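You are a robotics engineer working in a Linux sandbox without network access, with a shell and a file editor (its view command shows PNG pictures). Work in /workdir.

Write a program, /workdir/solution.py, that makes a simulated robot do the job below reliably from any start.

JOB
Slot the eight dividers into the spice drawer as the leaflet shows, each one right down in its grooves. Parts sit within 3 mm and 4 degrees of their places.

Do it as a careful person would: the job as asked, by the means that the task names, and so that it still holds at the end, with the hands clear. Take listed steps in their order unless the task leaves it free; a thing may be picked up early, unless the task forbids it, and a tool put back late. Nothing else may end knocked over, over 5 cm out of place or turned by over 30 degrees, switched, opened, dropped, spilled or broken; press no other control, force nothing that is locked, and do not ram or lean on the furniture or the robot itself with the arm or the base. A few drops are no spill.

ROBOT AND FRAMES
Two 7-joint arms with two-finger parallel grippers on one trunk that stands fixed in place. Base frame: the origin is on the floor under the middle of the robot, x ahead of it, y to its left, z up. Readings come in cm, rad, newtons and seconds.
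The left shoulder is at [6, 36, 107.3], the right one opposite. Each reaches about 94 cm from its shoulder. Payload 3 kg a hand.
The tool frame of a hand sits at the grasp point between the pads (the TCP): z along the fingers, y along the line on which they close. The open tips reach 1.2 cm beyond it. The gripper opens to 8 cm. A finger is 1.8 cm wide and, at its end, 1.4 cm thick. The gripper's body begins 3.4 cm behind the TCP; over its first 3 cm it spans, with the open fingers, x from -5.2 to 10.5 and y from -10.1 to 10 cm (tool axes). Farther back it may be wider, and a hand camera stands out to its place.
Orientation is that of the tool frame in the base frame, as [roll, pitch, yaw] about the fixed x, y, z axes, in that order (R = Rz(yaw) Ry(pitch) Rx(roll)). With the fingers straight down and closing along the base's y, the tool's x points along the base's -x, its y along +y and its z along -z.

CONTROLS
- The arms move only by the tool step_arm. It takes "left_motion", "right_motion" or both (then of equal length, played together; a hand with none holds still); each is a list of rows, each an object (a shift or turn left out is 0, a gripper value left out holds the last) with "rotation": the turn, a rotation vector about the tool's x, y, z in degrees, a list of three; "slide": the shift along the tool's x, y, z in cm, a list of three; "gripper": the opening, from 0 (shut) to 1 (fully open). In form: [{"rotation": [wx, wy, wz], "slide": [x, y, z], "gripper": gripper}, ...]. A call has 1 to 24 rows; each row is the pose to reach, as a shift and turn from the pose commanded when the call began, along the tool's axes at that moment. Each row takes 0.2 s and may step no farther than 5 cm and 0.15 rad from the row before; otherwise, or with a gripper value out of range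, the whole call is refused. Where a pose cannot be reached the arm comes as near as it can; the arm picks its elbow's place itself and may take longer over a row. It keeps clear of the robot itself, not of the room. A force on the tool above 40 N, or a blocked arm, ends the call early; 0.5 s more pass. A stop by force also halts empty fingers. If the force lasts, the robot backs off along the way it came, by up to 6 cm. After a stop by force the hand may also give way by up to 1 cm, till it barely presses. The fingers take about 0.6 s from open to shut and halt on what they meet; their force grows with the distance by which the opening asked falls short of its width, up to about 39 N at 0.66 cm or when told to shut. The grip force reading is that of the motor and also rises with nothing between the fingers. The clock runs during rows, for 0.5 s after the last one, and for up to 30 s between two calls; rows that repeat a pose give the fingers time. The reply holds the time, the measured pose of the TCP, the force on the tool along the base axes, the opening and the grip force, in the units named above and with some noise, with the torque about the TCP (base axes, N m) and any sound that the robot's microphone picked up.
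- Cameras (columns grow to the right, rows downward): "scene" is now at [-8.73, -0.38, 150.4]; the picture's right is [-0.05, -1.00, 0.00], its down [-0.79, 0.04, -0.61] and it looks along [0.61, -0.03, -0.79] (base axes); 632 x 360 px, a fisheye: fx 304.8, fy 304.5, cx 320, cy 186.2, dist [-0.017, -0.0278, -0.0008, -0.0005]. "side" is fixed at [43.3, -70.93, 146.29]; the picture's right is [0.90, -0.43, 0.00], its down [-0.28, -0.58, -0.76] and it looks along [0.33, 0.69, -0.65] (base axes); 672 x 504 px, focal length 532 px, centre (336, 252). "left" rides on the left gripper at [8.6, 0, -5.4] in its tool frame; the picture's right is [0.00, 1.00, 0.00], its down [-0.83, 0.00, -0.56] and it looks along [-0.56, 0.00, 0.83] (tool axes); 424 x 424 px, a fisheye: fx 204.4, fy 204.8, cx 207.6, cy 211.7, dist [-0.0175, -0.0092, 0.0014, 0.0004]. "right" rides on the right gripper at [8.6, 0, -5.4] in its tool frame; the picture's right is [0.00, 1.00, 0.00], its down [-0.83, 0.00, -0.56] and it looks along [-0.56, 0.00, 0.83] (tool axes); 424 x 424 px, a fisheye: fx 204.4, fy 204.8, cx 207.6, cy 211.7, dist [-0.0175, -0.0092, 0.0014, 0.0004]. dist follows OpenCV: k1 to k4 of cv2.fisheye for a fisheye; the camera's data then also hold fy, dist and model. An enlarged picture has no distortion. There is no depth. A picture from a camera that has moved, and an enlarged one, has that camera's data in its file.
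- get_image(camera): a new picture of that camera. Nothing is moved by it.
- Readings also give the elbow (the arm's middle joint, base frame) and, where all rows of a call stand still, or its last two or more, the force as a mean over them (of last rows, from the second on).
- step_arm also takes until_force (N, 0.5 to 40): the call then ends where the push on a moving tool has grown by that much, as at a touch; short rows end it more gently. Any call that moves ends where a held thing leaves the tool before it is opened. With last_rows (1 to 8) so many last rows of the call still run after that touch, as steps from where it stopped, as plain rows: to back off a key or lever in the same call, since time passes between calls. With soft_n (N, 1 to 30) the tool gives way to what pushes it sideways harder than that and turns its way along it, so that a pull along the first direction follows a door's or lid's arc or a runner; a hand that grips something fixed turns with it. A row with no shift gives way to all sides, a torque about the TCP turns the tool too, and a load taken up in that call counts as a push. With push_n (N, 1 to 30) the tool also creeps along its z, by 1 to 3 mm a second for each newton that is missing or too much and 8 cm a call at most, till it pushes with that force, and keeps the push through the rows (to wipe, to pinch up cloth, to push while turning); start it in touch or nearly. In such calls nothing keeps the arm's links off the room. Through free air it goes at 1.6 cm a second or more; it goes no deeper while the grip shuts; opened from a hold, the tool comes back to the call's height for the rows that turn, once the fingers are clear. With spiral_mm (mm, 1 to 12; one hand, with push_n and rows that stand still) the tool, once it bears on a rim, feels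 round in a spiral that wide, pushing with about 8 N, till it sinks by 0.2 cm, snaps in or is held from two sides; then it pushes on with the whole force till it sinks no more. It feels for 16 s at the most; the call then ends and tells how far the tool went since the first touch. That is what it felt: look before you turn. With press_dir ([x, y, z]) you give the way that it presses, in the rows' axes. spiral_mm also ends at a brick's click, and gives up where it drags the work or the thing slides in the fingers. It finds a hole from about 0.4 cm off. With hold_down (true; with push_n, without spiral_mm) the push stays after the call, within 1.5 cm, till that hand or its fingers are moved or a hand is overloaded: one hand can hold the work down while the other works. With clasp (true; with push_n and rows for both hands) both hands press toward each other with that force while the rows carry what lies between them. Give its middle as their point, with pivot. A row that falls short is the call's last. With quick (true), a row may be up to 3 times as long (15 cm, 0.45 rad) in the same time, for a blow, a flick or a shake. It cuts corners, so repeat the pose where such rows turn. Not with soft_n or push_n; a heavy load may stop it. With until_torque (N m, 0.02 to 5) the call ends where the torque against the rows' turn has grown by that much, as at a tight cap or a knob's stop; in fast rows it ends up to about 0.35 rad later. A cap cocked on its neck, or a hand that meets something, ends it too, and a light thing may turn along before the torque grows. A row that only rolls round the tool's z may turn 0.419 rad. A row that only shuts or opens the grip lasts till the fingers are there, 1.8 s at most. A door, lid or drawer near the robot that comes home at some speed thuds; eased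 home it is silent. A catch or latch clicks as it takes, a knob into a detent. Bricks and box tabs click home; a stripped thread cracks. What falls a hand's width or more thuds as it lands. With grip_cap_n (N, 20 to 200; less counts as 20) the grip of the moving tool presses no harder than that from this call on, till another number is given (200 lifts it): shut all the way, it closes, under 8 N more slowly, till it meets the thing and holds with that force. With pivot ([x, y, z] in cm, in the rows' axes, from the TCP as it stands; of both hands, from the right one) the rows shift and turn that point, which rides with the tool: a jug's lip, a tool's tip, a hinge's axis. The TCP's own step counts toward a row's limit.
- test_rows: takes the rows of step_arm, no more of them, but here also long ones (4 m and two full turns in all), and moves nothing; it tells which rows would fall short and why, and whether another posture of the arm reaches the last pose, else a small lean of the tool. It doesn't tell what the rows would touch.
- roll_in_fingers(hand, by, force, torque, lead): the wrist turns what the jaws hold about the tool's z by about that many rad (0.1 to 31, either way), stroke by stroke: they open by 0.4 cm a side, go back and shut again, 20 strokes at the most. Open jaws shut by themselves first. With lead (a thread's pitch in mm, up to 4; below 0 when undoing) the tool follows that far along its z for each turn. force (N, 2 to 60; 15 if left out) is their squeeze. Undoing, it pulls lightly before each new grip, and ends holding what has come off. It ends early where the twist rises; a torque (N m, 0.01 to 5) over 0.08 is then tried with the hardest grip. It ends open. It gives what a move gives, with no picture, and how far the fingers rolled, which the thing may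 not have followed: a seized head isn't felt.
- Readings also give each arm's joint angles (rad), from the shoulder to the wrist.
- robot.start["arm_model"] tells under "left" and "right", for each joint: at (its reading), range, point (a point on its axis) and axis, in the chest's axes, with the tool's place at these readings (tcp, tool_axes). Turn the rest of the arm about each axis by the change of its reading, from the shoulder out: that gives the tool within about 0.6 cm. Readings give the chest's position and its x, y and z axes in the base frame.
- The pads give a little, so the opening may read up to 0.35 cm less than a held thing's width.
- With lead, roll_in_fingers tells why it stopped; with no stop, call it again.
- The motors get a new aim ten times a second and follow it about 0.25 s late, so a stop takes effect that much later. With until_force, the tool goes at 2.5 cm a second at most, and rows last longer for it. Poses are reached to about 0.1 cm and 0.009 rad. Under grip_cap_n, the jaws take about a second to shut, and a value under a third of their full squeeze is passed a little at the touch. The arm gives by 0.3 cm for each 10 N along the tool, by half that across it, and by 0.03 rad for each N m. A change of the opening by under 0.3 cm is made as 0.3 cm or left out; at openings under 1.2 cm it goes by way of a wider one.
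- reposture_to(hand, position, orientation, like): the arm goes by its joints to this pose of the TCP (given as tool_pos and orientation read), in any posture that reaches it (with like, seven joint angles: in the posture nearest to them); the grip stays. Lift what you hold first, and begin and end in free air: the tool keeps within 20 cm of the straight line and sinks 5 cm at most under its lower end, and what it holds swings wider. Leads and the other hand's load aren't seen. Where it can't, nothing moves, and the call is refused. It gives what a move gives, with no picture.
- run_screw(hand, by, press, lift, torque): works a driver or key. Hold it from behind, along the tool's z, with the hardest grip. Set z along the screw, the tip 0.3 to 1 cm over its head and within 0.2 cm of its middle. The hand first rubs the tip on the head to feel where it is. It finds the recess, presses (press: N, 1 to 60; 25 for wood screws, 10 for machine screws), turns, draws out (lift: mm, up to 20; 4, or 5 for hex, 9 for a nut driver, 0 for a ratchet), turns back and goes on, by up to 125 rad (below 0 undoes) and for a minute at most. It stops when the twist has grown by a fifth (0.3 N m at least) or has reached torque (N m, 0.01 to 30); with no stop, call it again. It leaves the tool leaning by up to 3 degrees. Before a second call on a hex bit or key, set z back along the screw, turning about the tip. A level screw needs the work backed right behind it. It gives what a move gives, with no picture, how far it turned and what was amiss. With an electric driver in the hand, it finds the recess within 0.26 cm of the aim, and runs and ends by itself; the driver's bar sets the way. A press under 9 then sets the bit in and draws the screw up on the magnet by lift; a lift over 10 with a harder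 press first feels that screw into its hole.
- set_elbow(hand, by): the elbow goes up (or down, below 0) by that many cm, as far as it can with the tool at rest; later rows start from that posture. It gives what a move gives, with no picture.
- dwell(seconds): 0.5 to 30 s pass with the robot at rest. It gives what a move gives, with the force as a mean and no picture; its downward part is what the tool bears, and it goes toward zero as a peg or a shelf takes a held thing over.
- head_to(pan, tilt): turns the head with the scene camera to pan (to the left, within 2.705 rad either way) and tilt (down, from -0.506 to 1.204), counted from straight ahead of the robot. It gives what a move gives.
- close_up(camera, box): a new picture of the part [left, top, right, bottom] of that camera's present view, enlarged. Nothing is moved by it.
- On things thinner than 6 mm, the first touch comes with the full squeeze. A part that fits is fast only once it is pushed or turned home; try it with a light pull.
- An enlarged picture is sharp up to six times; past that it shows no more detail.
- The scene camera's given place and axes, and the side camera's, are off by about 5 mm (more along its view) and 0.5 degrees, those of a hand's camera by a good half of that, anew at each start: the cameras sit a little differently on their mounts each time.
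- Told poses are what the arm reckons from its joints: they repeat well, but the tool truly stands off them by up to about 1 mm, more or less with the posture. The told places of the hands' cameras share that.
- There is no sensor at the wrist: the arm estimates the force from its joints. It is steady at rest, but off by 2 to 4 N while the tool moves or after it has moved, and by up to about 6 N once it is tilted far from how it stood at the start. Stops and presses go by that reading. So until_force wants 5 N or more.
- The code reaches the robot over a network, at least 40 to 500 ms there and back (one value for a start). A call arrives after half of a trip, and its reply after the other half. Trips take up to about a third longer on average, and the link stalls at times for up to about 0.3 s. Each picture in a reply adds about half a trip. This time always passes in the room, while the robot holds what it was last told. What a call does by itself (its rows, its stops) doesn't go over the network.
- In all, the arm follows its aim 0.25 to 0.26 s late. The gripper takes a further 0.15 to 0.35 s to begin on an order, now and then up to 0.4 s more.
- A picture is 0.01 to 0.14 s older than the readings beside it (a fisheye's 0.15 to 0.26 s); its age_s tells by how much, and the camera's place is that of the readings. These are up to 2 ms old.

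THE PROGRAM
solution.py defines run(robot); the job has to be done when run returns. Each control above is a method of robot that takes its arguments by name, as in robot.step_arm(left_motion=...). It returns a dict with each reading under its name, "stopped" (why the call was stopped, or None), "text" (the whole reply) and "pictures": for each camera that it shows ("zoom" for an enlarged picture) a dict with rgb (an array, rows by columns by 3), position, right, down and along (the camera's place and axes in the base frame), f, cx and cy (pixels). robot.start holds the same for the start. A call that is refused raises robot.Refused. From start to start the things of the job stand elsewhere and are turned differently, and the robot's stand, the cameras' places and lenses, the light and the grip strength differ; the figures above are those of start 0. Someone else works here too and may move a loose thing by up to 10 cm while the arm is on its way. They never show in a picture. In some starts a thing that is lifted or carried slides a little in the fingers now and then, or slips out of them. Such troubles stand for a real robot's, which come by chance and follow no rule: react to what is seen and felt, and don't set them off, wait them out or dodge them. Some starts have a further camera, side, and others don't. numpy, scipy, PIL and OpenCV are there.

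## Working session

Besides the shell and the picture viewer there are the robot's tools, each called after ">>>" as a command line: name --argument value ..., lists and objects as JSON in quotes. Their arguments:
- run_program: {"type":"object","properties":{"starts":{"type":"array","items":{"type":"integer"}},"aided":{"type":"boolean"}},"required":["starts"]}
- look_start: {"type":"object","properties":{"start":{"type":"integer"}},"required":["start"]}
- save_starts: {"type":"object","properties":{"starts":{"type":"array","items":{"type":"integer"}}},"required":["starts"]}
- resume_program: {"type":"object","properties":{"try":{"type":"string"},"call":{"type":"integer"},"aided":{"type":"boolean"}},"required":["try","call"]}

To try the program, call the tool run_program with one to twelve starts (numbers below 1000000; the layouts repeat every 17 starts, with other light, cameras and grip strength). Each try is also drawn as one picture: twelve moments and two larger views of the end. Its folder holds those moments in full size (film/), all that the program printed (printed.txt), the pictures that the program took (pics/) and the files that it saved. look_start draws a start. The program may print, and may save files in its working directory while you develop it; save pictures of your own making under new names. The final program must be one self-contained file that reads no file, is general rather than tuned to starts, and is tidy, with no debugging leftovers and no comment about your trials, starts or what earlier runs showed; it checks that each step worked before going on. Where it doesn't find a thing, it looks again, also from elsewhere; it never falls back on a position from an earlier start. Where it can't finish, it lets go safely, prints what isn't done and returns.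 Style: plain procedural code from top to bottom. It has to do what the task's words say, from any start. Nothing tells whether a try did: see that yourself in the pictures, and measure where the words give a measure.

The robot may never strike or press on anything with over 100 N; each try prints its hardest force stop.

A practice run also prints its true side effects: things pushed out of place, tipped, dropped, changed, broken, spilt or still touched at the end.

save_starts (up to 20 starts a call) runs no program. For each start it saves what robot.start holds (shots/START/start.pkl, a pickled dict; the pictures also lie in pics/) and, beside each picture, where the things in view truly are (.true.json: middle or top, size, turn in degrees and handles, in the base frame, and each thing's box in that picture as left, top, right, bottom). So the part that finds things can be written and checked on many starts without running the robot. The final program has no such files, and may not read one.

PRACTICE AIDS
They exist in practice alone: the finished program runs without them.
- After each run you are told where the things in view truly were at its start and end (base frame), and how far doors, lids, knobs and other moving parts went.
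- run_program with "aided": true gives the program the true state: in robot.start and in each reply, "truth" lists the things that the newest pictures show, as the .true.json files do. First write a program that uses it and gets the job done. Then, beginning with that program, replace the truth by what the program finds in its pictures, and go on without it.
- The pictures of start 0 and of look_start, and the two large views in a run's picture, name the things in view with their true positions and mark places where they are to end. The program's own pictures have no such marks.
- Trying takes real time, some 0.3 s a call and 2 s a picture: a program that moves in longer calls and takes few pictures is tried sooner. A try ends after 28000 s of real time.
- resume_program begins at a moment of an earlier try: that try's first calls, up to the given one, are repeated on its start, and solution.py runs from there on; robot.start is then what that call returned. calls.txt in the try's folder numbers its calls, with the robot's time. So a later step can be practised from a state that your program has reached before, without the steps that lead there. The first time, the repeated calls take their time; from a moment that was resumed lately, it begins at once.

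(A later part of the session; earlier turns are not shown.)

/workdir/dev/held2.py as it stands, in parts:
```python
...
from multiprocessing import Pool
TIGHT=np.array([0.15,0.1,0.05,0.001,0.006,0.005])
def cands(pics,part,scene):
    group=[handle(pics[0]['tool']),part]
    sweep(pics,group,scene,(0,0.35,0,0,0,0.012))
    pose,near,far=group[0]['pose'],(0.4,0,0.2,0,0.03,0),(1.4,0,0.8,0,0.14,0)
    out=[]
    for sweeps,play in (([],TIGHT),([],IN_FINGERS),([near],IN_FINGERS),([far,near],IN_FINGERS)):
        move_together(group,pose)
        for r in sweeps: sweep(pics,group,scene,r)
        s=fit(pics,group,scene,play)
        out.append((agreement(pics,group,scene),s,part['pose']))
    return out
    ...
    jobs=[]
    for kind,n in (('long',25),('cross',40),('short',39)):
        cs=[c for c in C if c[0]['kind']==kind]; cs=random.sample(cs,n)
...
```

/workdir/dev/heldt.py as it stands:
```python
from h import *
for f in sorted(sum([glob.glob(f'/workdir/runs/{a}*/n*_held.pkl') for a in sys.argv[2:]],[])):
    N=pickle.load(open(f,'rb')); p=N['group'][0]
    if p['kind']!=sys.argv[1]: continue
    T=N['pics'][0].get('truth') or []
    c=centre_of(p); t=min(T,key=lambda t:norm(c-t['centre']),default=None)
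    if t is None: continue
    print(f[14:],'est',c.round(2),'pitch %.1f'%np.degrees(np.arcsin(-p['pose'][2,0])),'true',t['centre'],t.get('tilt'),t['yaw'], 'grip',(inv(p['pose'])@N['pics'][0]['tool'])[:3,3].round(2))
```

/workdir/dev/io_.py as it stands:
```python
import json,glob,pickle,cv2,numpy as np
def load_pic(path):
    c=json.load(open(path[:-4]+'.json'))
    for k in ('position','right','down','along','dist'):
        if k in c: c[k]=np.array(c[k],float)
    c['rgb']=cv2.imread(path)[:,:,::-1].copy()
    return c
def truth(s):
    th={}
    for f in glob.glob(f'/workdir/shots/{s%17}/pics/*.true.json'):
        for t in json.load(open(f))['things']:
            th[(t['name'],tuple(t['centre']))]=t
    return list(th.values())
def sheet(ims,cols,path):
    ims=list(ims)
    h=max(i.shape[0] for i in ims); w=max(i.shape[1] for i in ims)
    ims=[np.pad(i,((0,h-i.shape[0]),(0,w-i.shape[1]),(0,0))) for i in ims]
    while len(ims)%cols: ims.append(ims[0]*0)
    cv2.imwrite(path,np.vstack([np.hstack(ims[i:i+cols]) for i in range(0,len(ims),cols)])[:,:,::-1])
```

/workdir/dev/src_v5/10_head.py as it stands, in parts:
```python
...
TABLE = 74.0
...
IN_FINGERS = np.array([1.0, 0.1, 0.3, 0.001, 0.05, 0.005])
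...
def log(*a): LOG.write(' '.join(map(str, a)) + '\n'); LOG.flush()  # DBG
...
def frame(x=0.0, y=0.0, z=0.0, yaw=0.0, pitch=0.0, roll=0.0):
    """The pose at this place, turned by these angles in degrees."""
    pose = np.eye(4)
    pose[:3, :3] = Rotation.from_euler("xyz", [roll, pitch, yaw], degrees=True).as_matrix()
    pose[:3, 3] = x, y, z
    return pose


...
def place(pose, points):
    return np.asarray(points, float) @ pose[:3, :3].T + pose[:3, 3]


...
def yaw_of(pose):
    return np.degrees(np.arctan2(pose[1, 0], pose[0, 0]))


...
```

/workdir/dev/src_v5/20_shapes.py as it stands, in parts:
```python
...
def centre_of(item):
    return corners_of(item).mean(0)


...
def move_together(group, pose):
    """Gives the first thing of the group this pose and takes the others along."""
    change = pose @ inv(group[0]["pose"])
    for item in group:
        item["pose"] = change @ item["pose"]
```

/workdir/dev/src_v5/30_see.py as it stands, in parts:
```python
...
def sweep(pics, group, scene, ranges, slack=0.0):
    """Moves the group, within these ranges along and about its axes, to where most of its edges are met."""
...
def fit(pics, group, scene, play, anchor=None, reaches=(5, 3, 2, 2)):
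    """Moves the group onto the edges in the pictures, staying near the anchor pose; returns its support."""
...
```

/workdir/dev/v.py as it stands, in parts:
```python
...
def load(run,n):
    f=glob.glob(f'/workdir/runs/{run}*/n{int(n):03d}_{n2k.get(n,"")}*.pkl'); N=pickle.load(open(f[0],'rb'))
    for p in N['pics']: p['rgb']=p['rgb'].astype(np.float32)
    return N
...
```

```bash
cd /workdir/dev && cat > held3.py <<'E'
import pickle,numpy as np
R=pickle.load(open('/tmp/held2.pkl','rb'))
np.set_printoptions(precision=2,suppress=True,linewidth=150)
for kind in ('long','cross','short'):
    Q=[r for r in R if r[1]==kind and (abs(r[2]['plain'][1])<[.3,.25,1.5]).all()]
    print(kind,len(Q))
    for name in ('plain','slid'):
        A=np.array([[c[0] for c in r[2][name][2]] for r in Q]); E=np.array([[c[2] for c in r[2][name][2]] for r in Q])
        gain=A[:,1:].max(1)-A[:,0]
        print(' ',name,'agree tight',np.percentile(A[:,0],[5,50,95]),'gain',np.percentile(gain,[5,25,50,75,90,95,100]))
        for i in range(4): print('     cand',i,'err50',np.percentile(abs(E[:,i]),50,axis=0),'err90',np.percentile(abs(E[:,i]),90,axis=0),'max',abs(E[:,i]).max(0))
        for h in (0.03,0.06,0.1,0.15):
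            k=(A-np.array([0,h,h+.02,h+.04])).argmax(1); e=abs(E[np.arange(len(Q)),k])
            print('     h',h,'tight share',(k==0).mean().round(2),'err50',np.percentile(e,50,axis=0),'err90',np.percentile(e,90,axis=0),'err97',np.percentile(e,97,axis=0))
E
python3 held3.py
```

```text
long 75
  plain agree tight [0.44 0.63 0.71] gain [-0.    0.    0.01  0.08  0.2   0.22  0.25]
     cand 0 err50 [0.07 0.04 0.3 ] err90 [0.16 0.09 0.65] max [0.25 0.15 0.96]
     cand 1 err50 [0.07 0.06 0.42] err90 [0.16 0.19 0.89] max [0.25 0.43 2.54]
     cand 2 err50 [0.06 0.05 0.3 ] err90 [0.18 0.16 0.71] max [0.35 0.48 1.16]
     cand 3 err50 [0.06 0.06 0.36] err90 [0.2  0.21 0.86] max [0.33 0.91 2.79]
     h 0.03 tight share 0.69 err50 [0.05 0.05 0.31] err90 [0.15 0.11 0.69] err97 [0.26 0.19 0.83]
     h 0.06 tight share 0.75 err50 [0.05 0.05 0.3 ] err90 [0.15 0.12 0.65] err97 [0.26 0.19 0.76]
     h 0.1 tight share 0.79 err50 [0.05 0.05 0.3 ] err90 [0.14 0.11 0.61] err97 [0.25 0.16 0.72]
     h 0.15 tight share 0.84 err50 [0.05 0.04 0.3 ] err90 [0.18 0.11 0.61] err97 [0.25 0.16 0.72]
  slid agree tight [0.27 0.39 0.49] gain [0.12 0.21 0.26 0.32 0.36 0.37 0.42]
     cand 0 err50 [0.22 0.19 1.46] err90 [0.82 0.5  5.8 ] max [0.99 1.02 6.83]
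     cand 1 err50 [0.18 0.13 0.51] err90 [0.79 0.34 1.99] max [0.94 0.86 6.16]
     cand 2 err50 [0.08 0.08 0.41] err90 [0.56 0.32 1.51] max [1.03 0.71 6.96]
     cand 3 err50 [0.06 0.06 0.35] err90 [0.2  0.26 1.08] max [0.39 1.06 2.94]
     h 0.03 tight share 0.01 err50 [0.06 0.06 0.33] err90 [0.21 0.17 0.87] err97 [0.33 0.44 2.47]
     h 0.06 tight share 0.03 err50 [0.06 0.06 0.33] err90 [0.21 0.19 0.91] err97 [0.33 0.46 2.5 ]
     h 0.1 tight share 0.07 err50 [0.05 0.06 0.33] err90 [0.21 0.19 1.01] err97 [0.5  0.46 2.9 ]
     h 0.15 tight share 0.13 err50 [0.05 0.06 0.34] err90 [0.22 0.24 1.08] err97 [0.5  0.49 3.68]
cross 112
  plain agree tight [0.41 0.57 0.65] gain [-0.01  0.01  0.02  0.04  0.1   0.19  0.33]
     cand 0 err50 [0.08 0.05 0.34] err90 [0.2  0.13 0.62] max [0.28 0.22 0.83]
     cand 1 err50 [0.08 0.14 0.62] err90 [0.18 0.28 1.68] max [0.28 0.64 4.95]
     cand 2 err50 [0.1  0.25 1.58] err90 [0.24 0.42 3.13] max [0.4  0.59 4.22]
     cand 3 err50 [0.12 0.35 2.6 ] err90 [0.34 0.48 3.48] max [0.99 1.25 6.75]
     h 0.03 tight share 0.69 err50 [0.08 0.07 0.42] err90 [0.2  0.2  0.86] err97 [0.26 0.33 2.1 ]
     h 0.06 tight share 0.84 err50 [0.08 0.06 0.37] err90 [0.2  0.17 0.76] err97 [0.26 0.25 1.78]
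     h 0.1 tight share 0.9 err50 [0.08 0.05 0.37] err90 [0.2  0.16 0.67] err97 [0.26 0.25 1.78]
     h 0.15 tight share 0.94 err50 [0.08 0.05 0.35] err90 [0.2  0.13 0.62] err97 [0.25 0.18 0.86]
  slid agree tight [0.28 0.4  0.54] gain [0.02 0.09 0.15 0.21 0.27 0.3  0.38]
     cand 0 err50 [0.17 0.32 2.73] err90 [0.54 0.67 5.66] max [1.15 0.87 6.87]
     cand 1 err50 [0.11 0.35 2.09] err90 [0.34 0.61 3.82] max [0.9  0.97 5.77]
     cand 2 err50 [0.11 0.3  2.15] err90 [0.29 0.59 3.65] max [1.24 0.75 6.78]
     cand 3 err50 [0.13 0.36 2.71] err90 [0.34 0.63 3.74] max [ 1.83  1.83 10.91]
     h 0.03 tight share 0.12 err50 [0.11 0.27 1.12] err90 [0.29 0.55 3.46] err97 [0.69 0.65 4.81]
     h 0.06 tight share 0.19 err50 [0.11 0.27 1.1 ] err90 [0.29 0.52 3.5 ] err97 [0.69 0.65 5.4 ]
     h 0.1 tight share 0.33 err50 [0.1  0.27 1.35] err90 [0.3  0.56 4.04] err97 [0.63 0.66 5.6 ]
     h 0.15 tight share 0.56 err50 [0.11 0.27 2.13] err90 [0.3  0.59 4.46] err97 [0.63 0.66 5.72]
short 101
  plain agree tight [0.31 0.49 0.62] gain [-0.    0.01  0.03  0.06  0.1   0.14  0.19]
     cand 0 err50 [0.08 0.05 0.37] err90 [0.17 0.1  0.78] max [0.25 0.19 1.25]
     cand 1 err50 [0.1  0.05 0.54] err90 [0.21 0.16 1.25] max [0.3  0.2  2.69]
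     cand 2 err50 [0.11 0.06 0.77] err90 [0.22 0.16 3.01] max [0.34 0.24 4.33]
     cand 3 err50 [0.11 0.07 2.9 ] err90 [0.27 0.23 5.06] max [1.09 0.57 9.  ]
     h 0.03 tight share 0.66 err50 [0.09 0.05 0.43] err90 [0.2  0.12 2.2 ] err97 [0.25 0.18 4.33]
     h 0.06 tight share 0.82 err50 [0.08 0.05 0.42] err90 [0.19 0.1  0.9 ] err97 [0.22 0.17 3.21]
     h 0.1 tight share 0.93 err50 [0.08 0.05 0.4 ] err90 [0.18 0.1  0.81] err97 [0.22 0.16 1.14]
     h 0.15 tight share 0.97 err50 [0.08 0.05 0.4 ] err90 [0.18 0.1  0.8 ] err97 [0.22 0.15 0.9 ]
  slid agree tight [0.24 0.4  0.53] gain [0.03 0.08 0.12 0.17 0.2  0.22 0.31]
     cand 0 err50 [0.15 0.08 3.08] err90 [0.5  0.29 5.74] max [1.02 0.33 6.78]
     cand 1 err50 [0.1  0.1  1.85] err90 [0.28 0.24 4.96] max [0.6  0.49 7.69]
     cand 2 err50 [0.09 0.09 2.22] err90 [0.27 0.24 4.94] max [0.79 0.48 8.12]
     cand 3 err50 [0.1  0.1  3.21] err90 [0.29 0.29 5.84] max [ 1.03  0.8  12.96]
     h 0.03 tight share 0.11 err50 [0.09 0.07 1.97] err90 [0.26 0.23 4.94] err97 [0.36 0.3  5.63]
     h 0.06 tight share 0.26 err50 [0.1  0.07 2.22] err90 [0.25 0.23 4.98] err97 [0.38 0.3  5.7 ]
     h 0.1 tight share 0.47 err50 [0.12 0.06 2.51] err90 [0.28 0.24 5.43] err97 [0.5  0.31 6.34]
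     h 0.15 tight share 0.76 err50 [0.13 0.07 3.08] err90 [0.37 0.28 5.58] err97 [0.59 0.31 6.34]
```

```bash
cd /workdir/dev && export OMP_NUM_THREADS=1 && cp /tmp/carries.pkl /tmp/carries_a.pkl && python3 carry.py 010 013 014 015 016 017 018 | grep -v "^ " | head -60; cp /tmp/carries.pkl /tmp/carries_b.pkl; python3 heldt.py cross 022_start2 | cut -c1-170 | head -8
```

```text
long 203 carries 67
cross 276 carries 92
short 81 carries 22
010_start24/n038 cross 3 first [0.3 0.1 0.2] est [0.3 0.  0.4] hold -7.5
010_start24/n049 cross 3 first [0.5 0.1 0.1] est [0.3 0.2 0.4] hold -7.5
010_start25/n038 cross 3 first [0.4 0.  0.4] est [0.2 0.1 0.7] hold -7.6
010_start27/n038 cross 3 first [0.4 0.  0.4] est [ 0.2 -0.1  1.3] hold -5.7
010_start29/n038 cross 3 first [0.3 0.1 0.2] est [0.3 0.1 0. ] hold -9.5
010_start30/n060 cross 3 first [ 0.3 -0.   0.1] est [0.2 0.1 0.1] hold -5.6
010_start31/n038 cross 3 first [0.4 0.1 0.3] est [0.3 0.3 0.8] hold -7.5
010_start31/n060 cross 3 first [ 0.3 -0.   0.1] est [0.3 0.1 0.1] hold -2.3
010_start31/n071 cross 3 first [ 0.3 -0.   0.3] est [0.3 0.2 0.3] hold -2.2
018_start11/n092 cross 3 first [ 0.3  0.1 -2. ] est [ 0.2  0.1 -1. ] hold -5.8
022_start2/n046_held.pkl est [63.09 -2.16 86.37] pitch -0.3 true [63.2, -2.2, 86.3] 0 -178.0 grip [-5.69  0.04 -0.87]
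022_start2/n049_held.pkl est [63.16 -2.14 83.05] pitch -0.8 true [63.2, -2.2, 82.9] 0 -178.0 grip [-5.66  0.06 -0.87]
022_start2/n052_held.pkl est [63.21 -2.14 80.84] pitch 0.2 true [63.2, -2.2, 80.7] 1 -178.0 grip [-5.62  0.08 -0.88]
022_start2/n058_held.pkl est [62.99  3.58 85.82] pitch 5.2 true [63.1, 3.5, 85.6] 6 -178.0 grip [-5.78  0.09 -0.83]
022_start2/n061_held.pkl est [62.94  3.39 82.9 ] pitch 0.0 true [63.0, 3.3, 82.7] 1 -178.0 grip [-5.77  0.06 -0.8 ]
022_start2/n064_held.pkl est [63.    3.46 80.81] pitch 0.5 true [63.0, 3.4, 80.7] 1 -178.0 grip [-5.75  0.06 -0.78]
022_start2/n074_held.pkl est [62.77  9.29 86.49] pitch 0.4 true [62.7, 9.1, 86.4] 0 -178.0 grip [ 5.77  0.18 -0.98]
022_start2/n077_held.pkl est [62.88  9.18 83.12] pitch -0.1 true [62.8, 9.0, 83.0] 1 -178.0 grip [ 5.77  0.17 -0.96]
```

```bash
cd /workdir/dev && export OMP_NUM_THREADS=1 && cp /tmp/carries_a.pkl /tmp/carries.pkl && python3 - <<'E'
import re
s=open('held2.py').read()
s=s.replace("TIGHT=np.array([0.15,0.1,0.05,0.001,0.006,0.005])","TIGHT=np.array([0.15,0.1,0.04,0.001,0.004,0.005])")
s=s.replace("(([],TIGHT),([],IN_FINGERS),([near],IN_FINGERS),([far,near],IN_FINGERS))","(([],TIGHT),([(0.4,0,0,0,0,0)],TIGHT),([(1.4,0,0.4,0,0,0)],TIGHT),([(0,0,0,0,0.14,0)],TIGHT),([near],IN_FINGERS),([far,near],IN_FINGERS))")
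open('held2.py','w').write(s)
s=open('held3.py').read()
s=s.replace("range(4)","range(6)").replace("gain=A[:,1:].max(1)-A[:,0]","gain=A[:,2:].max(1)-A[:,:2].max(1)").replace("np.array([0,h,h+.02,h+.04])","np.array([0,0.02,h,h,h+.02,h+.04])").replace("(k==0)","(k<=1)").replace("(0.03,0.06,0.1,0.15)","(0.04,0.07,0.1)")
open('held3.py','w').write(s)
E
timeout 570 python3 held2.py && python3 held3.py
```

```text
312 325.41594314575195
long 75
  plain agree tight [0.43 0.64 0.71] gain [-0.01  0.    0.01  0.01  0.03  0.06  0.21]
     cand 0 err50 [0.07 0.04 0.3 ] err90 [0.16 0.09 0.59] max [0.25 0.11 1.02]
     cand 1 err50 [0.06 0.04 0.29] err90 [0.16 0.09 0.59] max [0.38 0.15 1.06]
     cand 2 err50 [0.06 0.06 0.3 ] err90 [0.2  0.12 0.64] max [0.34 0.33 1.05]
     cand 3 err50 [0.08 0.1  0.72] err90 [0.16 0.25 1.73] max [0.23 0.47 2.6 ]
     cand 4 err50 [0.06 0.05 0.31] err90 [0.18 0.16 0.7 ] max [0.35 0.47 1.15]
     cand 5 err50 [0.06 0.05 0.37] err90 [0.19 0.27 0.89] max [0.33 0.91 2.82]
     h 0.04 tight share 0.91 err50 [0.06 0.05 0.29] err90 [0.16 0.09 0.52] err97 [0.28 0.12 0.64]
     h 0.07 tight share 0.93 err50 [0.06 0.04 0.29] err90 [0.16 0.09 0.52] err97 [0.28 0.12 0.64]
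     h 0.1 tight share 0.97 err50 [0.06 0.04 0.29] err90 [0.16 0.09 0.52] err97 [0.28 0.1  0.64]
  slid agree tight [0.27 0.38 0.48] gain [0.03 0.12 0.22 0.28 0.33 0.35 0.43]
     cand 0 err50 [0.23 0.18 1.69] err90 [0.79 0.55 5.98] max [0.99 1.02 6.88]
     cand 1 err50 [0.16 0.18 1.69] err90 [0.69 0.5  6.03] max [0.97 1.03 6.88]
     cand 2 err50 [0.07 0.13 1.85] err90 [0.27 0.83 5.96] max [0.62 1.36 6.75]
     cand 3 err50 [0.21 0.15 1.08] err90 [0.79 0.33 2.11] max [1.04 0.48 3.72]
     cand 4 err50 [0.08 0.08 0.41] err90 [0.56 0.32 1.45] max [1.04 0.71 6.95]
     cand 5 err50 [0.07 0.06 0.38] err90 [0.2  0.36 1.11] max [0.39 1.06 2.94]
     h 0.04 tight share 0.07 err50 [0.05 0.06 0.38] err90 [0.18 0.16 0.84] err97 [0.27 0.38 1.26]
     h 0.07 tight share 0.09 err50 [0.05 0.06 0.39] err90 [0.2  0.16 0.84] err97 [0.31 0.36 1.26]
     h 0.1 tight share 0.23 err50 [0.05 0.07 0.36] err90 [0.19 0.16 0.89] err97 [0.31 0.36 1.26]
cross 112
  plain agree tight [0.38 0.56 0.64] gain [-0.05 -0.    0.01  0.04  0.08  0.1   0.32]
     cand 0 err50 [0.08 0.05 0.33] err90 [0.2  0.13 0.63] max [0.27 0.23 0.8 ]
     cand 1 err50 [0.1  0.05 0.32] err90 [0.27 0.13 0.64] max [0.36 0.23 0.81]
     cand 2 err50 [0.09 0.11 0.34] err90 [0.28 0.21 0.66] max [0.93 0.32 0.99]
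     cand 3 err50 [0.08 0.25 1.6 ] err90 [0.2  0.72 5.13] max [0.27 1.1  8.29]
     cand 4 err50 [0.1  0.25 1.77] err90 [0.24 0.42 3.2 ] max [0.4  0.56 4.19]
     cand 5 err50 [0.12 0.36 2.57] err90 [0.33 0.48 3.51] max [0.99 1.41 8.16]
     h 0.04 tight share 0.83 err50 [0.09 0.05 0.35] err90 [0.21 0.16 0.68] err97 [0.27 0.24 0.81]
     h 0.07 tight share 0.91 err50 [0.09 0.05 0.34] err90 [0.21 0.15 0.64] err97 [0.27 0.21 0.72]
     h 0.1 tight share 0.95 err50 [0.09 0.04 0.33] err90 [0.21 0.12 0.64] err97 [0.27 0.18 0.72]
  slid agree tight [0.27 0.4  0.54] gain [-0.01  0.06  0.12  0.19  0.23  0.26  0.33]
     cand 0 err50 [0.17 0.32 2.68] err90 [0.55 0.66 5.75] max [1.16 0.87 6.96]
     cand 1 err50 [0.13 0.32 2.66] err90 [0.35 0.65 5.8 ] max [1.37 0.84 6.97]
     cand 2 err50 [0.11 0.34 2.59] err90 [0.66 0.85 5.82] max [2.01 1.22 6.95]
     cand 3 err50 [0.15 0.26 1.63] err90 [0.58 0.85 6.1 ] max [ 0.96  1.2  11.02]
     cand 4 err50 [0.11 0.31 2.13] err90 [0.29 0.59 3.78] max [1.21 0.96 6.84]
     cand 5 err50 [0.13 0.36 2.7 ] err90 [0.34 0.63 3.72] max [ 1.83  1.83 10.91]
     h 0.04 tight share 0.18 err50 [0.1  0.15 0.62] err90 [0.27 0.46 3.45] err97 [0.42 0.63 4.65]
     h 0.07 tight share 0.29 err50 [0.1  0.15 0.59] err90 [0.28 0.46 3.2 ] err97 [0.51 0.58 4.75]
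     h 0.1 tight share 0.45 err50 [0.11 0.16 0.57] err90 [0.28 0.52 4.13] err97 [0.54 0.68 5.68]
short 101
  plain agree tight [0.31 0.48 0.62] gain [-0.02  0.01  0.03  0.05  0.09  0.12  0.19]
     cand 0 err50 [0.08 0.05 0.38] err90 [0.17 0.12 0.8 ] max [0.24 0.19 1.13]
     cand 1 err50 [0.08 0.05 0.38] err90 [0.21 0.12 0.8 ] max [0.45 0.2  1.12]
     cand 2 err50 [0.12 0.14 0.33] err90 [0.32 0.34 0.79] max [1.09 0.42 1.18]
     cand 3 err50 [0.1  0.06 2.51] err90 [0.22 0.19 6.13] max [0.42 0.36 8.09]
     cand 4 err50 [0.11 0.06 0.78] err90 [0.22 0.16 3.21] max [0.34 0.24 4.32]
     cand 5 err50 [0.11 0.07 2.89] err90 [0.28 0.22 5.03] max [1.09 0.57 9.  ]
     h 0.04 tight share 0.77 err50 [0.07 0.05 0.47] err90 [0.19 0.16 1.8 ] err97 [0.23 0.19 4.32]
     h 0.07 tight share 0.87 err50 [0.08 0.05 0.42] err90 [0.19 0.12 0.94] err97 [0.23 0.19 3.81]
     h 0.1 tight share 0.94 err50 [0.08 0.05 0.4 ] err90 [0.19 0.12 0.83] err97 [0.23 0.18 1.13]
  slid agree tight [0.23 0.39 0.52] gain [0.   0.05 0.1  0.15 0.2  0.22 0.31]
     cand 0 err50 [0.16 0.08 3.2 ] err90 [0.5  0.29 5.79] max [1.02 0.33 6.8 ]
     cand 1 err50 [0.12 0.08 3.22] err90 [0.48 0.29 5.77] max [0.97 0.37 6.81]
     cand 2 err50 [0.09 0.15 3.25] err90 [0.44 0.41 5.72] max [1.03 0.65 6.71]
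     cand 3 err50 [0.15 0.08 1.86] err90 [0.51 0.26 6.87] max [1.15 0.57 8.65]
     cand 4 err50 [0.09 0.09 2.22] err90 [0.27 0.24 4.95] max [0.79 0.48 8.11]
     cand 5 err50 [0.1  0.1  3.21] err90 [0.3  0.3  5.86] max [ 1.03  0.8  12.96]
     h 0.04 tight share 0.23 err50 [0.11 0.07 1.56] err90 [0.24 0.23 4.98] err97 [0.32 0.32 5.64]
     h 0.07 tight share 0.41 err50 [0.11 0.06 1.39] err90 [0.22 0.26 5.01] err97 [0.32 0.32 5.7 ]
     h 0.1 tight share 0.6 err50 [0.12 0.07 2.44] err90 [0.25 0.29 5.52] err97 [0.37 0.32 6.48]
```

```bash
cd /workdir/dev && export OMP_NUM_THREADS=1 && python3 - <<'E'
s=open('held2.py').read()
a=s.index("    for sweeps,play in"); b=s.index("        s=fit(")
s=s[:a]+"""    for pitch,sweeps in [(0,[]),(0,[(0.4,0,0,0,0,0)]),(0,[(1.4,0,0.4,0,0,0)]),(0,[far,near])]+[(p,[]) for p in (-2,2,-4,4,-6,6,-8,8)]:
        play=TIGHT
        move_together(group,pose@frame(pitch=pitch))
        for r in sweeps: sweep(pics,group,scene,r)
"""+s[b:]
s=s.replace("0.001,0.004,0.005","0.001,0.006,0.005").replace("(('long',25),('cross',40),('short',39))","(('long',12),('cross',35),('short',35))")
open('held2.py','w').write(s)
E
cat > held3.py <<'E'
import pickle,numpy as np
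R=pickle.load(open('/tmp/held2.pkl','rb'))
np.set_printoptions(precision=2,suppress=True,linewidth=150)
for kind in ('long','cross','short'):
    Q=[r for r in R if r[1]==kind and (abs(r[2]['plain'][1])<[.3,.25,1.5]).all()]
    print(kind,len(Q))
    for name in ('plain','pitch','shift'):
        Z=[r[2]['plain' if name=='plain' else 'slid'] for r in Q]
        Z=[z for z in Z if name=='plain' or (z[0][4]!=0)==(name=='pitch')]
        A=np.array([[c[0] for c in z[2]] for z in Z]); E=np.array([[c[2] for c in z[2]] for z in Z])
        for h,hf in ((0.03,.1),(0.05,.1),(0.07,.12),(0.05,9)):
            k=(A-np.array([0,0.02,h,hf]+[h]*8)).argmax(1); e=abs(E[np.arange(len(Z)),k])
            print('  ',name,'h',h,hf,'tight share',(k<=1).mean().round(2),'err50',np.percentile(e,50,axis=0),'err90',np.percentile(e,90,axis=0),'err97',np.percentile(e,97,axis=0))
E
timeout 578 python3 held2.py && python3 held3.py
```

```text
246 420.41085052490234
long 36
   plain h 0.03 0.1 tight share 0.94 err50 [0.06 0.05 0.29] err90 [0.15 0.08 0.58] err97 [0.33 0.09 0.74]
   plain h 0.05 0.1 tight share 0.97 err50 [0.06 0.04 0.29] err90 [0.15 0.08 0.58] err97 [0.33 0.09 0.66]
   plain h 0.07 0.12 tight share 0.97 err50 [0.06 0.04 0.29] err90 [0.15 0.08 0.58] err97 [0.33 0.09 0.66]
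   plain h 0.05 9 tight share 0.97 err50 [0.06 0.04 0.29] err90 [0.15 0.08 0.58] err97 [0.33 0.09 0.66]
   pitch h 0.03 0.1 tight share 0.0 err50 [0.06 0.05 0.31] err90 [0.15 0.22 1.07] err97 [0.35 0.47 2.36]
   pitch h 0.05 0.1 tight share 0.05 err50 [0.06 0.05 0.31] err90 [0.29 0.22 1.07] err97 [0.35 0.36 2.19]
   pitch h 0.07 0.12 tight share 0.05 err50 [0.06 0.05 0.31] err90 [0.29 0.22 1.07] err97 [0.35 0.36 2.19]
   pitch h 0.05 9 tight share 0.05 err50 [0.06 0.06 0.48] err90 [0.21 0.3  1.49] err97 [0.29 0.39 3.58]
   shift h 0.03 0.1 tight share 0.21 err50 [0.07 0.04 0.35] err90 [0.13 0.09 0.64] err97 [0.15 0.12 0.75]
   shift h 0.05 0.1 tight share 0.21 err50 [0.07 0.04 0.35] err90 [0.13 0.09 0.64] err97 [0.15 0.12 0.75]
   shift h 0.07 0.12 tight share 0.21 err50 [0.07 0.04 0.35] err90 [0.13 0.09 0.64] err97 [0.15 0.12 0.75]
   shift h 0.05 9 tight share 0.21 err50 [0.07 0.04 0.35] err90 [0.13 0.09 0.64] err97 [0.15 0.12 0.75]
cross 99
   plain h 0.03 0.1 tight share 0.78 err50 [0.08 0.05 0.34] err90 [0.24 0.17 0.71] err97 [0.31 0.32 1.69]
   plain h 0.05 0.1 tight share 0.88 err50 [0.08 0.06 0.33] err90 [0.25 0.15 0.61] err97 [0.31 0.21 0.96]
   plain h 0.07 0.12 tight share 0.92 err50 [0.08 0.05 0.32] err90 [0.25 0.14 0.61] err97 [0.31 0.18 0.79]
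   plain h 0.05 9 tight share 0.88 err50 [0.08 0.06 0.33] err90 [0.25 0.15 0.61] err97 [0.31 0.21 0.96]
   pitch h 0.03 0.1 tight share 0.02 err50 [0.09 0.11 0.74] err90 [0.24 0.33 2.37] err97 [0.34 0.61 3.66]
   pitch h 0.05 0.1 tight share 0.04 err50 [0.1  0.11 0.74] err90 [0.26 0.33 2.37] err97 [0.41 0.62 4.36]
   pitch h 0.07 0.12 tight share 0.09 err50 [0.1  0.11 0.74] err90 [0.26 0.47 3.14] err97 [0.35 0.65 4.71]
   pitch h 0.05 9 tight share 0.07 err50 [0.1  0.11 0.78] err90 [0.23 0.55 3.75] err97 [0.29 0.68 4.92]
   shift h 0.03 0.1 tight share 0.33 err50 [0.1  0.1  0.34] err90 [0.3  0.3  1.35] err97 [0.51 0.76 3.92]
   shift h 0.05 0.1 tight share 0.42 err50 [0.1  0.09 0.32] err90 [0.29 0.26 0.64] err97 [0.51 0.76 3.81]
   shift h 0.07 0.12 tight share 0.47 err50 [0.1  0.1  0.32] err90 [0.29 0.26 0.64] err97 [0.51 0.76 3.81]
   shift h 0.05 9 tight share 0.44 err50 [0.1  0.09 0.32] err90 [0.3  0.26 0.63] err97 [0.58 0.47 1.31]
short 92
   plain h 0.03 0.1 tight share 0.71 err50 [0.08 0.06 0.5 ] err90 [0.19 0.18 3.05] err97 [0.24 0.29 4.73]
   plain h 0.05 0.1 tight share 0.8 err50 [0.07 0.06 0.47] err90 [0.19 0.18 1.97] err97 [0.24 0.28 3.9 ]
   plain h 0.07 0.12 tight share 0.88 err50 [0.07 0.05 0.44] err90 [0.19 0.16 0.92] err97 [0.23 0.22 2.77]
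   plain h 0.05 9 tight share 0.8 err50 [0.08 0.05 0.47] err90 [0.19 0.18 1.97] err97 [0.24 0.28 3.9 ]
   pitch h 0.03 0.1 tight share 0.26 err50 [0.11 0.07 1.49] err90 [0.22 0.2  5.17] err97 [0.24 0.26 5.71]
   pitch h 0.05 0.1 tight share 0.31 err50 [0.08 0.08 1.62] err90 [0.22 0.2  5.17] err97 [0.24 0.26 5.71]
   pitch h 0.07 0.12 tight share 0.33 err50 [0.06 0.08 1.8 ] err90 [0.22 0.2  5.17] err97 [0.24 0.26 5.71]
   pitch h 0.05 9 tight share 0.31 err50 [0.1  0.07 1.8 ] err90 [0.22 0.2  5.17] err97 [0.24 0.26 5.71]
   shift h 0.03 0.1 tight share 0.23 err50 [0.13 0.12 0.45] err90 [0.45 0.25 3.37] err97 [0.58 0.31 5.53]
   shift h 0.05 0.1 tight share 0.45 err50 [0.14 0.14 0.45] err90 [0.48 0.29 4.91] err97 [0.76 0.48 6.44]
   shift h 0.07 0.12 tight share 0.49 err50 [0.14 0.14 0.45] err90 [0.48 0.27 4.19] err97 [0.76 0.48 6.44]
   shift h 0.05 9 tight share 0.45 err50 [0.14 0.12 0.42] err90 [0.48 0.25 1.15] err97 [0.76 0.39 5.26]
```

```bash
cd /workdir/runs && python3 - <<'E'
import glob,re,numpy as np
rows=[]
for f in sorted(glob.glob('01[0-9]_*/log.txt')+glob.glob('02*_*/log.txt')):
    kind=None; last=None; n=0
    for l in open(f):
        if l.startswith('held'): kind=l.split()[1]; last=l; n+=1
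        if l.startswith('down'):
            v=[float(x) for x in re.findall(r'-?\d+\.\d+',l)]
            rows.append((kind,v[2]-5.8,f[:-8],n,v)); n=0
for k in ('long','cross','short'):
    R=[r for r in rows if r[0]==k]; h=np.array([r[1] for r in R])
    print(k,len(R),np.percentile(h,[5,50,90,95,99]).round(2),'looks>3',sum(r[3]>3 for r in R))
    for r in R:
        if r[1]>0.3: print('   ',r[2],round(r[1],2),r[3],r[4])
E
grep -h TROUBLE 01[0-9]_*/log.txt 02*_*/log.txt | sort | uniq -c | sort -rn | cut -c1-150
```

```text
long 129 [-0.01  0.03  0.12  0.24  1.34] looks>3 2
    017_start7 0.36 3 [0.05, -3.76, 6.16, -0.11, 0.27, 0.0]
    018_start2 0.33 3 [-0.07, -3.81, 6.13, -179.8, 0.55, -0.02]
    018_start2 0.33 3 [-0.06, 3.82, 6.13, 0.23, -0.57, -0.1]
    019_start6 2.71 3 [-0.16, -3.66, 8.51, 179.88, 0.49, 0.04]
    023_start6 1.72 3 [-0.23, 3.94, 7.52, -179.85, 0.64, -0.37]
cross 202 [-0.07  0.02  0.11  0.14  0.5 ] looks>3 2
    022_start0 0.83 3 [11.12, -0.0, 6.63, 90.07, -0.01, 0.21]
    022_start13 0.34 3 [0.05, -0.06, 6.14, 89.99, -0.27, -0.01]
    022_start14 0.5 3 [11.2, 0.1, 6.3, 89.98, 0.19, 0.07]
    022_start14 0.47 3 [11.2, -0.05, 6.27, 89.8, -0.04, 0.05]
    022_start2 0.5 3 [11.26, -0.04, 6.3, 90.02, -0.45, 0.23]
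    023_start11 1.51 3 [-11.19, -0.01, 7.31, 89.87, -0.18, 0.04]
short 76 [-0.05  0.07  2.46  3.83  4.11] looks>3 7
    010_start26 4.53 3 [5.6, 6.89, 10.33, -89.84, 0.83, 0.01]
    013_start24 2.34 3 [5.66, -6.89, 8.14, 89.85, 0.09, -0.05]
    013_start24 2.39 3 [5.64, -6.95, 8.19, 90.16, 0.43, 0.28]
    013_start24 2.41 3 [5.61, -6.89, 8.21, 90.18, 0.54, -0.28]
    013_start24 2.46 3 [5.62, -6.81, 8.26, 89.94, 0.24, -0.01]
    013_start24 2.41 3 [5.69, -6.91, 8.21, 89.9, -0.03, 0.13]
    019_start0 1.86 3 [5.59, 6.93, 7.66, -90.0, 0.47, 0.29]
    019_start0 1.87 3 [5.58, 6.81, 7.67, -90.13, 0.05, 0.16]
    019_start0 1.7 3 [5.57, 6.89, 7.5, -89.88, -0.06, -0.03]
    019_start0 2.47 3 [5.57, 6.99, 8.27, -90.24, -0.48, -0.14]
    019_start0 2.47 3 [5.61, 7.01, 8.27, -90.02, -0.47, -0.01]
    019_start0 2.49 3 [5.6, 6.92, 8.29, -90.15, -0.07, -0.15]
    023_start1 1.79 3 [5.55, -6.87, 7.59, 90.22, 0.27, 0.11]
    023_start1 1.83 3 [5.56, -6.84, 7.63, 90.02, 0.34, -0.13]
    023_start1 2.18 5 [5.57, -6.49, 7.98, 90.0, -0.85, 0.07]
    023_start1 1.75 3 [5.55, -6.86, 7.55, 90.12, -0.43, -0.13]
    023_start1 1.92 3 [5.7, -6.81, 7.72, 90.23, -0.34, -0.31]
    023_start5 0.64 3 [5.53, 6.9, 6.44, -90.03, 0.29, 0.07]
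    023_start5 0.55 3 [5.57, 6.97, 6.35, -90.03, 0.18, -0.07]
    023_start6 2.05 3 [5.59, 6.99, 7.85, -89.88, 0.92, 0.2]
    024_start2 3.84 32 [5.66, 7.7, 9.64, -90.2, 0.08, -0.18]
    024_start2 3.83 3 [5.72, 6.65, 9.63, -90.21, -0.05, 0.32]
    024_start2 3.97 3 [5.7, 6.97, 9.77, -90.07, 0.15, 0.11]
    024_start2 3.95 5 [5.6, 6.93, 9.75, -90.17, -1.15, -0.03]
    024_start6 2.04 5 [5.58, -6.59, 7.84, 90.04, -0.01, 0.23]
    024_start6 1.96 3 [5.63, -6.9, 7.76, 89.86, 0.03, -0.01]
    154 TROUBLE injected drop
     48 TROUBLE there was no room round the fallen cross divider
     44 TROUBLE the fallen short divider could not be taken
     41 TROUBLE there was no room round the fallen short divider
     35 TROUBLE the fallen short divider was not found
     30 TROUBLE the fallen cross divider lies where the fingers cannot take it
     29 TROUBLE the fallen long divider was not found
     29 TROUBLE the divider stops short of the drawer's floor
     26 TROUBLE the left hand did not get where it was sent
     25 TROUBLE the right hand did not get where it was sent
     24 TROUBLE the fallen short divider lies where the fingers cannot take it
     24 TROUBLE the divider slipped out of the fingers
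     23 TROUBLE the fallen cross divider was not found
     20 TROUBLE the stand was not where it had been
     16 TROUBLE the fallen long divider lies where the fingers cannot take it
     15 TROUBLE the drawer was not where it had been
     13 TROUBLE there was no room round the fallen long divider
     11 TROUBLE the fingers did not close on the divider
     11 TROUBLE the fallen cross divider could not be taken
     11 TROUBLE the cross divider that fell into the drawer could not be taken
     11 TROUBLE a long divider is not where it was left
      9 TROUBLE the fallen long divider could not be taken
      7 TROUBLE the short divider that fell into the drawer could not be taken
      6 TROUBLE a short divider is not where it should stand
      5 TROUBLE the stand was not found
      5 TROUBLE the divider in the fingers could not be made out
      4 TROUBLE the divider does not enter its grooves
      4 TROUBLE a cross divider is not where it should stand
      3 TROUBLE the views of the fallen cross divider do not agree
      3 TROUBLE the drawer could not be brought into reach
      3 TROUBLE the divider had turned in the fingers
      2 TROUBLE the views of the fallen short divider do not agree
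      1 TROUBLE the fingers did not get round the divider
      1 TROUBLE the drawer was in the way
      1 TROUBLE the divider is stuck
      1 TROUBLE a short divider is not where it was left
      1 TROUBLE a long divider is not where it should stand
```

```bash
cd /workdir/dev && export OMP_NUM_THREADS=1 && cat > shorts.py <<'E'
from h import *
for d in sorted(sum([glob.glob(f'/workdir/runs/{a}*') for a in sys.argv[1:]],[])):
    L=open(d+'/log.txt').read().split('\n'); fs=sorted(glob.glob(d+'/n*_held.pkl')); i=-1
    for l in L:
        if l.startswith('held'): i+=1; kind=l.split()[1]
        if l.startswith('down') and kind=='short':
            v=[float(x) for x in re.findall(r'-?\d+\.\d+',l)]
            N=pickle.load(open(fs[i],'rb')); T=N['pics'][0].get('truth')
            if not T: continue
            D=[t for t in T if t['name']=='spice drawer']
            p=N['group'][0]; t=min([t for t in T if t['name'].startswith('short')],key=lambda t:norm(centre_of(p)-t['centre']),default=None)
            if not D or t is None: continue
            dp=frame(*D[0]['centre'][:2],TABLE,D[0]['yaw'])@frame(y=1.9)
            est=[s for s in N['scene'] if s['kind']=='drawer'][0]['pose']
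            dp2=est.copy(); dp2[:2,3]=(frame(*D[0]['centre'][:2],TABLE,yaw_of(est))@frame(y=1.9))[:2,3]
            c=place(inv(dp2),t['centre']); e=place(inv(est),centre_of(p))
            print(fs[i][14:-9],'above %.2f'%(v[2]-5.8),'true out %.2f tilt %s'%(abs(c[1])-6.9,t['tilt']),'est out %.2f'%(abs(e[1])-6.9),'estpitch %.1f'%np.degrees(np.arcsin(-p['pose'][2,0])),'grip',(inv(p['pose'])@N['pics'][0]['tool'])[[0,2],3].round(2),'y%+.0f'%c[1])
E
python3 shorts.py 010 013 017 018 019 022 023 024
```

```text
010_start25/n088 above -0.01 true out 0.09 tilt 1 est out 0.02 estpitch 0.1 grip [-0.07 -0.99] y+7
010_start25/n099 above -0.07 true out -0.09 tilt 0 est out -0.01 estpitch 0.5 grip [-0.01 -0.76] y-7
010_start26/n088 above 4.53 true out 0.04 tilt 0 est out 0.02 estpitch 0.1 grip [ 0.11 -0.96] y+7
010_start26/n099 above 0.02 true out -0.01 tilt 1 est out 0.05 estpitch 1.4 grip [ 0.06 -0.9 ] y-7
010_start27/n088 above -0.05 true out 0.03 tilt 0 est out -0.02 estpitch -0.4 grip [-0.04 -0.86] y+7
010_start27/n099 above -0.02 true out -0.05 tilt 1 est out -0.03 estpitch 0.6 grip [ 0.02 -0.96] y-7
010_start30/n088 above -0.07 true out -0.02 tilt 1 est out 0.01 estpitch -0.3 grip [ 0.08 -0.81] y+7
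010_start30/n099 above -0.02 true out -0.03 tilt 0 est out 0.03 estpitch 0.9 grip [ 0.1  -0.93] y-7
010_start31/n088 above -0.02 true out -0.01 tilt 1 est out -0.06 estpitch -0.0 grip [-0.03 -0.93] y+7
010_start31/n099 above -0.01 true out -0.04 tilt 1 est out 0.01 estpitch 0.8 grip [-0.02 -0.84] y-7
010_start37/n088 above 0.02 true out -0.00 tilt 0 est out 0.03 estpitch 0.5 grip [ 0.02 -0.97] y+7
010_start37/n099 above -0.04 true out -0.06 tilt 1 est out 0.01 estpitch 0.7 grip [-0.01 -0.87] y-7
010_start39/n088 above -0.07 true out -0.02 tilt 0 est out -0.02 estpitch 0.3 grip [-0.11 -0.76] y+7
010_start39/n099 above 0.07 true out -0.04 tilt 1 est out 0.03 estpitch 0.7 grip [ 0.27 -0.87] y-7
013_start22/n100 above 0.00 true out -0.04 tilt 0 est out 0.05 estpitch -0.3 grip [ 0.02 -0.86] y+7
013_start22/n112 above -0.03 true out 0.04 tilt 0 est out -0.01 estpitch 0.4 grip [ 0.17 -1.01] y-7
013_start24/n104 above 0.01 true out 0.06 tilt 0 est out -0.04 estpitch -0.2 grip [-0.04 -0.92] y+7
013_start24/n117 above 2.34 true out 0.04 tilt 0 est out 0.07 estpitch 0.9 grip [ 0.03 -0.87] y-7
013_start24/n126 above 2.39 true out -0.08 tilt 1 est out 0.06 estpitch 0.9 grip [ 0.05 -0.88] y-7
013_start24/n135 above 2.41 true out -0.08 tilt 1 est out 0.01 estpitch 1.1 grip [ 0.03 -0.84] y-7
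013_start24/n144 above 2.46 true out -0.08 tilt 1 est out -0.02 estpitch 0.4 grip [ 0.04 -0.91] y-7
013_start24/n153 above 2.41 true out -0.06 tilt 0 est out -0.00 estpitch 0.0 grip [ 0.04 -0.9 ] y-7
018_start9/n131 above 0.02 true out 0.07 tilt 1 est out 0.00 estpitch 0.6 grip [-2.74 -0.81] y+7
018_start9/n155 above -0.07 true out -0.11 tilt 1 est out 0.03 estpitch 1.5 grip [-0.27 -0.88] y-7
019_start0/n113 above 1.86 true out 0.01 tilt 4 est out 0.05 estpitch 0.7 grip [-2.7  -0.91] y+7
019_start0/n122 above 1.87 true out 0.00 tilt 5 est out -0.11 estpitch 0.9 grip [-2.87 -0.84] y+7
019_start0/n133 above 1.70 true out -0.05 tilt 6 est out -0.01 estpitch 0.4 grip [-2.75 -0.77] y+7
019_start0/n148 above 2.47 true out -0.08 tilt 1 est out 0.02 estpitch -0.1 grip [-0.16 -1.07] y+7
019_start0/n157 above 2.47 true out -0.01 tilt 2 est out 0.01 estpitch -0.3 grip [-0.14 -1.08] y+7
019_start0/n166 above 2.49 true out 0.15 tilt 1 est out 0.04 estpitch -0.2 grip [-0.22 -1.06] y+7
019_start0/n179 above 0.07 true out 0.01 tilt 1 est out 0.09 estpitch 1.6 grip [-2.43 -1.06] y+7
019_start0/n197 above 0.08 true out -0.07 tilt 1 est out -0.11 estpitch -0.2 grip [-2.77 -0.91] y-7
019_start7/n170 above 0.10 true out 0.04 tilt 0 est out -0.00 estpitch -0.4 grip [-2.55 -0.9 ] y+7
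019_start8/n146 above -0.01 true out -0.00 tilt 0 est out 0.02 estpitch 0.1 grip [-1.54 -0.7 ] y+7
022_start0/n138 above 0.04 true out -0.04 tilt 0 est out 0.01 estpitch -1.0 grip [ 0.02 -0.93] y+7
022_start13/n146 above 0.01 true out 0.00 tilt 0 est out 0.02 estpitch 0.2 grip [-0.   -0.88] y+7
022_start13/n180 above 0.03 true out -0.01 tilt 1 est out -0.01 estpitch 0.1 grip [ 1.2  -1.09] y-7
022_start14/n195 above 0.11 true out -0.10 tilt 3 est out 0.02 estpitch -0.0 grip [ 0.18 -0.78] y+7
022_start14/n215 above -0.03 true out -0.09 tilt 1 est out -0.05 estpitch 0.9 grip [ 1.18 -0.92] y-7
022_start3/n111 above 0.17 true out 0.00 tilt 0 est out 0.01 estpitch 0.7 grip [ 1.34 -1.03] y+7
022_start3/n135 above 0.10 true out 0.01 tilt 1 est out -0.07 estpitch -0.1 grip [-1.48 -0.88] y-7
022_start7/n137 above -0.01 true out 0.12 tilt 2 est out 0.05 estpitch 0.6 grip [-0.29 -0.64] y+7
022_start7/n162 above 0.07 true out 0.05 tilt 0 est out -0.02 estpitch -0.1 grip [ 1.39 -0.82] y-7
022_start8/n142 above 0.20 true out 0.04 tilt 1 est out 0.05 estpitch 0.8 grip [-0.17 -0.99] y+7
022_start8/n162 above 0.05 true out -0.07 tilt 4 est out -0.32 estpitch -1.2 grip [-1.99 -0.91] y-7
023_start1/n150 above 0.03 true out -0.03 tilt 1 est out 0.03 estpitch 0.4 grip [-1.74 -1.01] y+7
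023_start1/n173 above 1.79 true out 0.07 tilt 4 est out 0.11 estpitch 1.0 grip [-2.13 -0.86] y-7
023_start1/n182 above 1.83 true out 0.05 tilt 5 est out 0.06 estpitch -0.0 grip [-2.16 -0.93] y-7
023_start1/n197 above 2.18 true out -0.36 tilt 4 est out -0.44 estpitch -1.4 grip [-2.16 -1.01] y-7
023_start1/n215 above 1.75 true out -0.34 tilt 24 est out -0.01 estpitch -0.8 grip [-0.24 -0.92] y-7
023_start1/n224 above 1.92 true out -0.43 tilt 24 est out 0.00 estpitch -0.2 grip [-0.25 -0.9 ] y-6
023_start1/n237 above 0.12 true out -0.02 tilt 1 est out -0.01 estpitch -0.3 grip [-0.05 -1.13] y-7
023_start10/n136 above -0.01 true out 0.01 tilt 0 est out 0.02 estpitch 0.2 grip [-0.21 -0.8 ] y+7
023_start10/n156 above 0.01 true out -0.00 tilt 0 est out 0.01 estpitch 0.1 grip [ 1.34 -0.89] y-7
023_start11/n169 above 0.12 true out -0.01 tilt 0 est out -0.03 estpitch -1.5 grip [ 0.03 -0.89] y+7
023_start12/n107 above 0.05 true out -0.02 tilt 1 est out 0.04 estpitch 1.0 grip [ 0.07 -0.81] y+7
023_start5/n119 above 0.64 true out -0.16 tilt 7 est out -0.14 estpitch 2.3 grip [ 1.73 -0.79] y+7
023_start5/n128 above 0.55 true out -0.08 tilt 3 est out -0.05 estpitch -2.1 grip [ 1.82 -0.74] y+7
023_start5/n148 above -0.01 true out 0.07 tilt 1 est out 0.05 estpitch 0.3 grip [ 1.58 -0.82] y-7
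023_start6/n175 above 2.05 true out -0.09 tilt 3 est out 0.21 estpitch 2.6 grip [-0.68 -1.09] y+7
023_start9/n137 above -0.04 true out -0.04 tilt 0 est out 0.04 estpitch 1.5 grip [-1.57 -0.78] y+7
023_start9/n161 above 0.01 true out -0.09 tilt 1 est out 0.01 estpitch 1.2 grip [-1.43 -0.88] y-7
024_start12/n119 above -0.01 true out 0.05 tilt 1 est out 0.05 estpitch 0.8 grip [ 0.05 -0.87] y+7
024_start12/n133 above 0.02 true out -0.06 tilt 1 est out -0.03 estpitch 0.5 grip [ 0.19 -0.97] y-7
024_start15/n119 above 0.25 true out 0.08 tilt 1 est out -0.02 estpitch -0.1 grip [ 0.07 -1.19] y+7
024_start15/n133 above 0.10 true out -0.09 tilt 1 est out 0.08 estpitch 1.8 grip [ 0.29 -0.95] y-7
024_start2/n212 above 3.84 true out -6.30 tilt 0 est out 0.70 estpitch 0.8 grip [ 3.24 -0.6 ] y+1
024_start2/n221 above 3.83 true out -6.32 tilt 0 est out -0.11 estpitch -0.4 grip [ 4.01 -0.93] y+1
024_start2/n230 above 3.97 true out -6.32 tilt 0 est out 0.01 estpitch -0.3 grip [ 4.43 -1.06] y+1
024_start2/n251 above 3.95 true out -6.57 tilt 0 est out 0.02 estpitch -2.0 grip [ 0.73 -0.45] y+0
024_start2/n286 above -0.01 true out -0.10 tilt 1 est out -0.06 estpitch 0.1 grip [ 0.12 -0.94] y+7
024_start6/n124 above 0.18 true out 0.06 tilt 0 est out -0.09 estpitch 1.3 grip [ 1.21 -1.04] y+7
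024_start6/n144 above 2.04 true out -0.49 tilt 7 est out -0.31 estpitch -0.5 grip [ 0.13 -0.83] y-6
024_start6/n153 above 1.96 true out -0.30 tilt 6 est out 0.02 estpitch 0.7 grip [ 0.23 -0.83] y-7
024_start6/n177 above 0.06 true out -0.05 tilt 3 est out 0.06 estpitch -0.0 grip [ 0.19 -0.9 ] y-7
```

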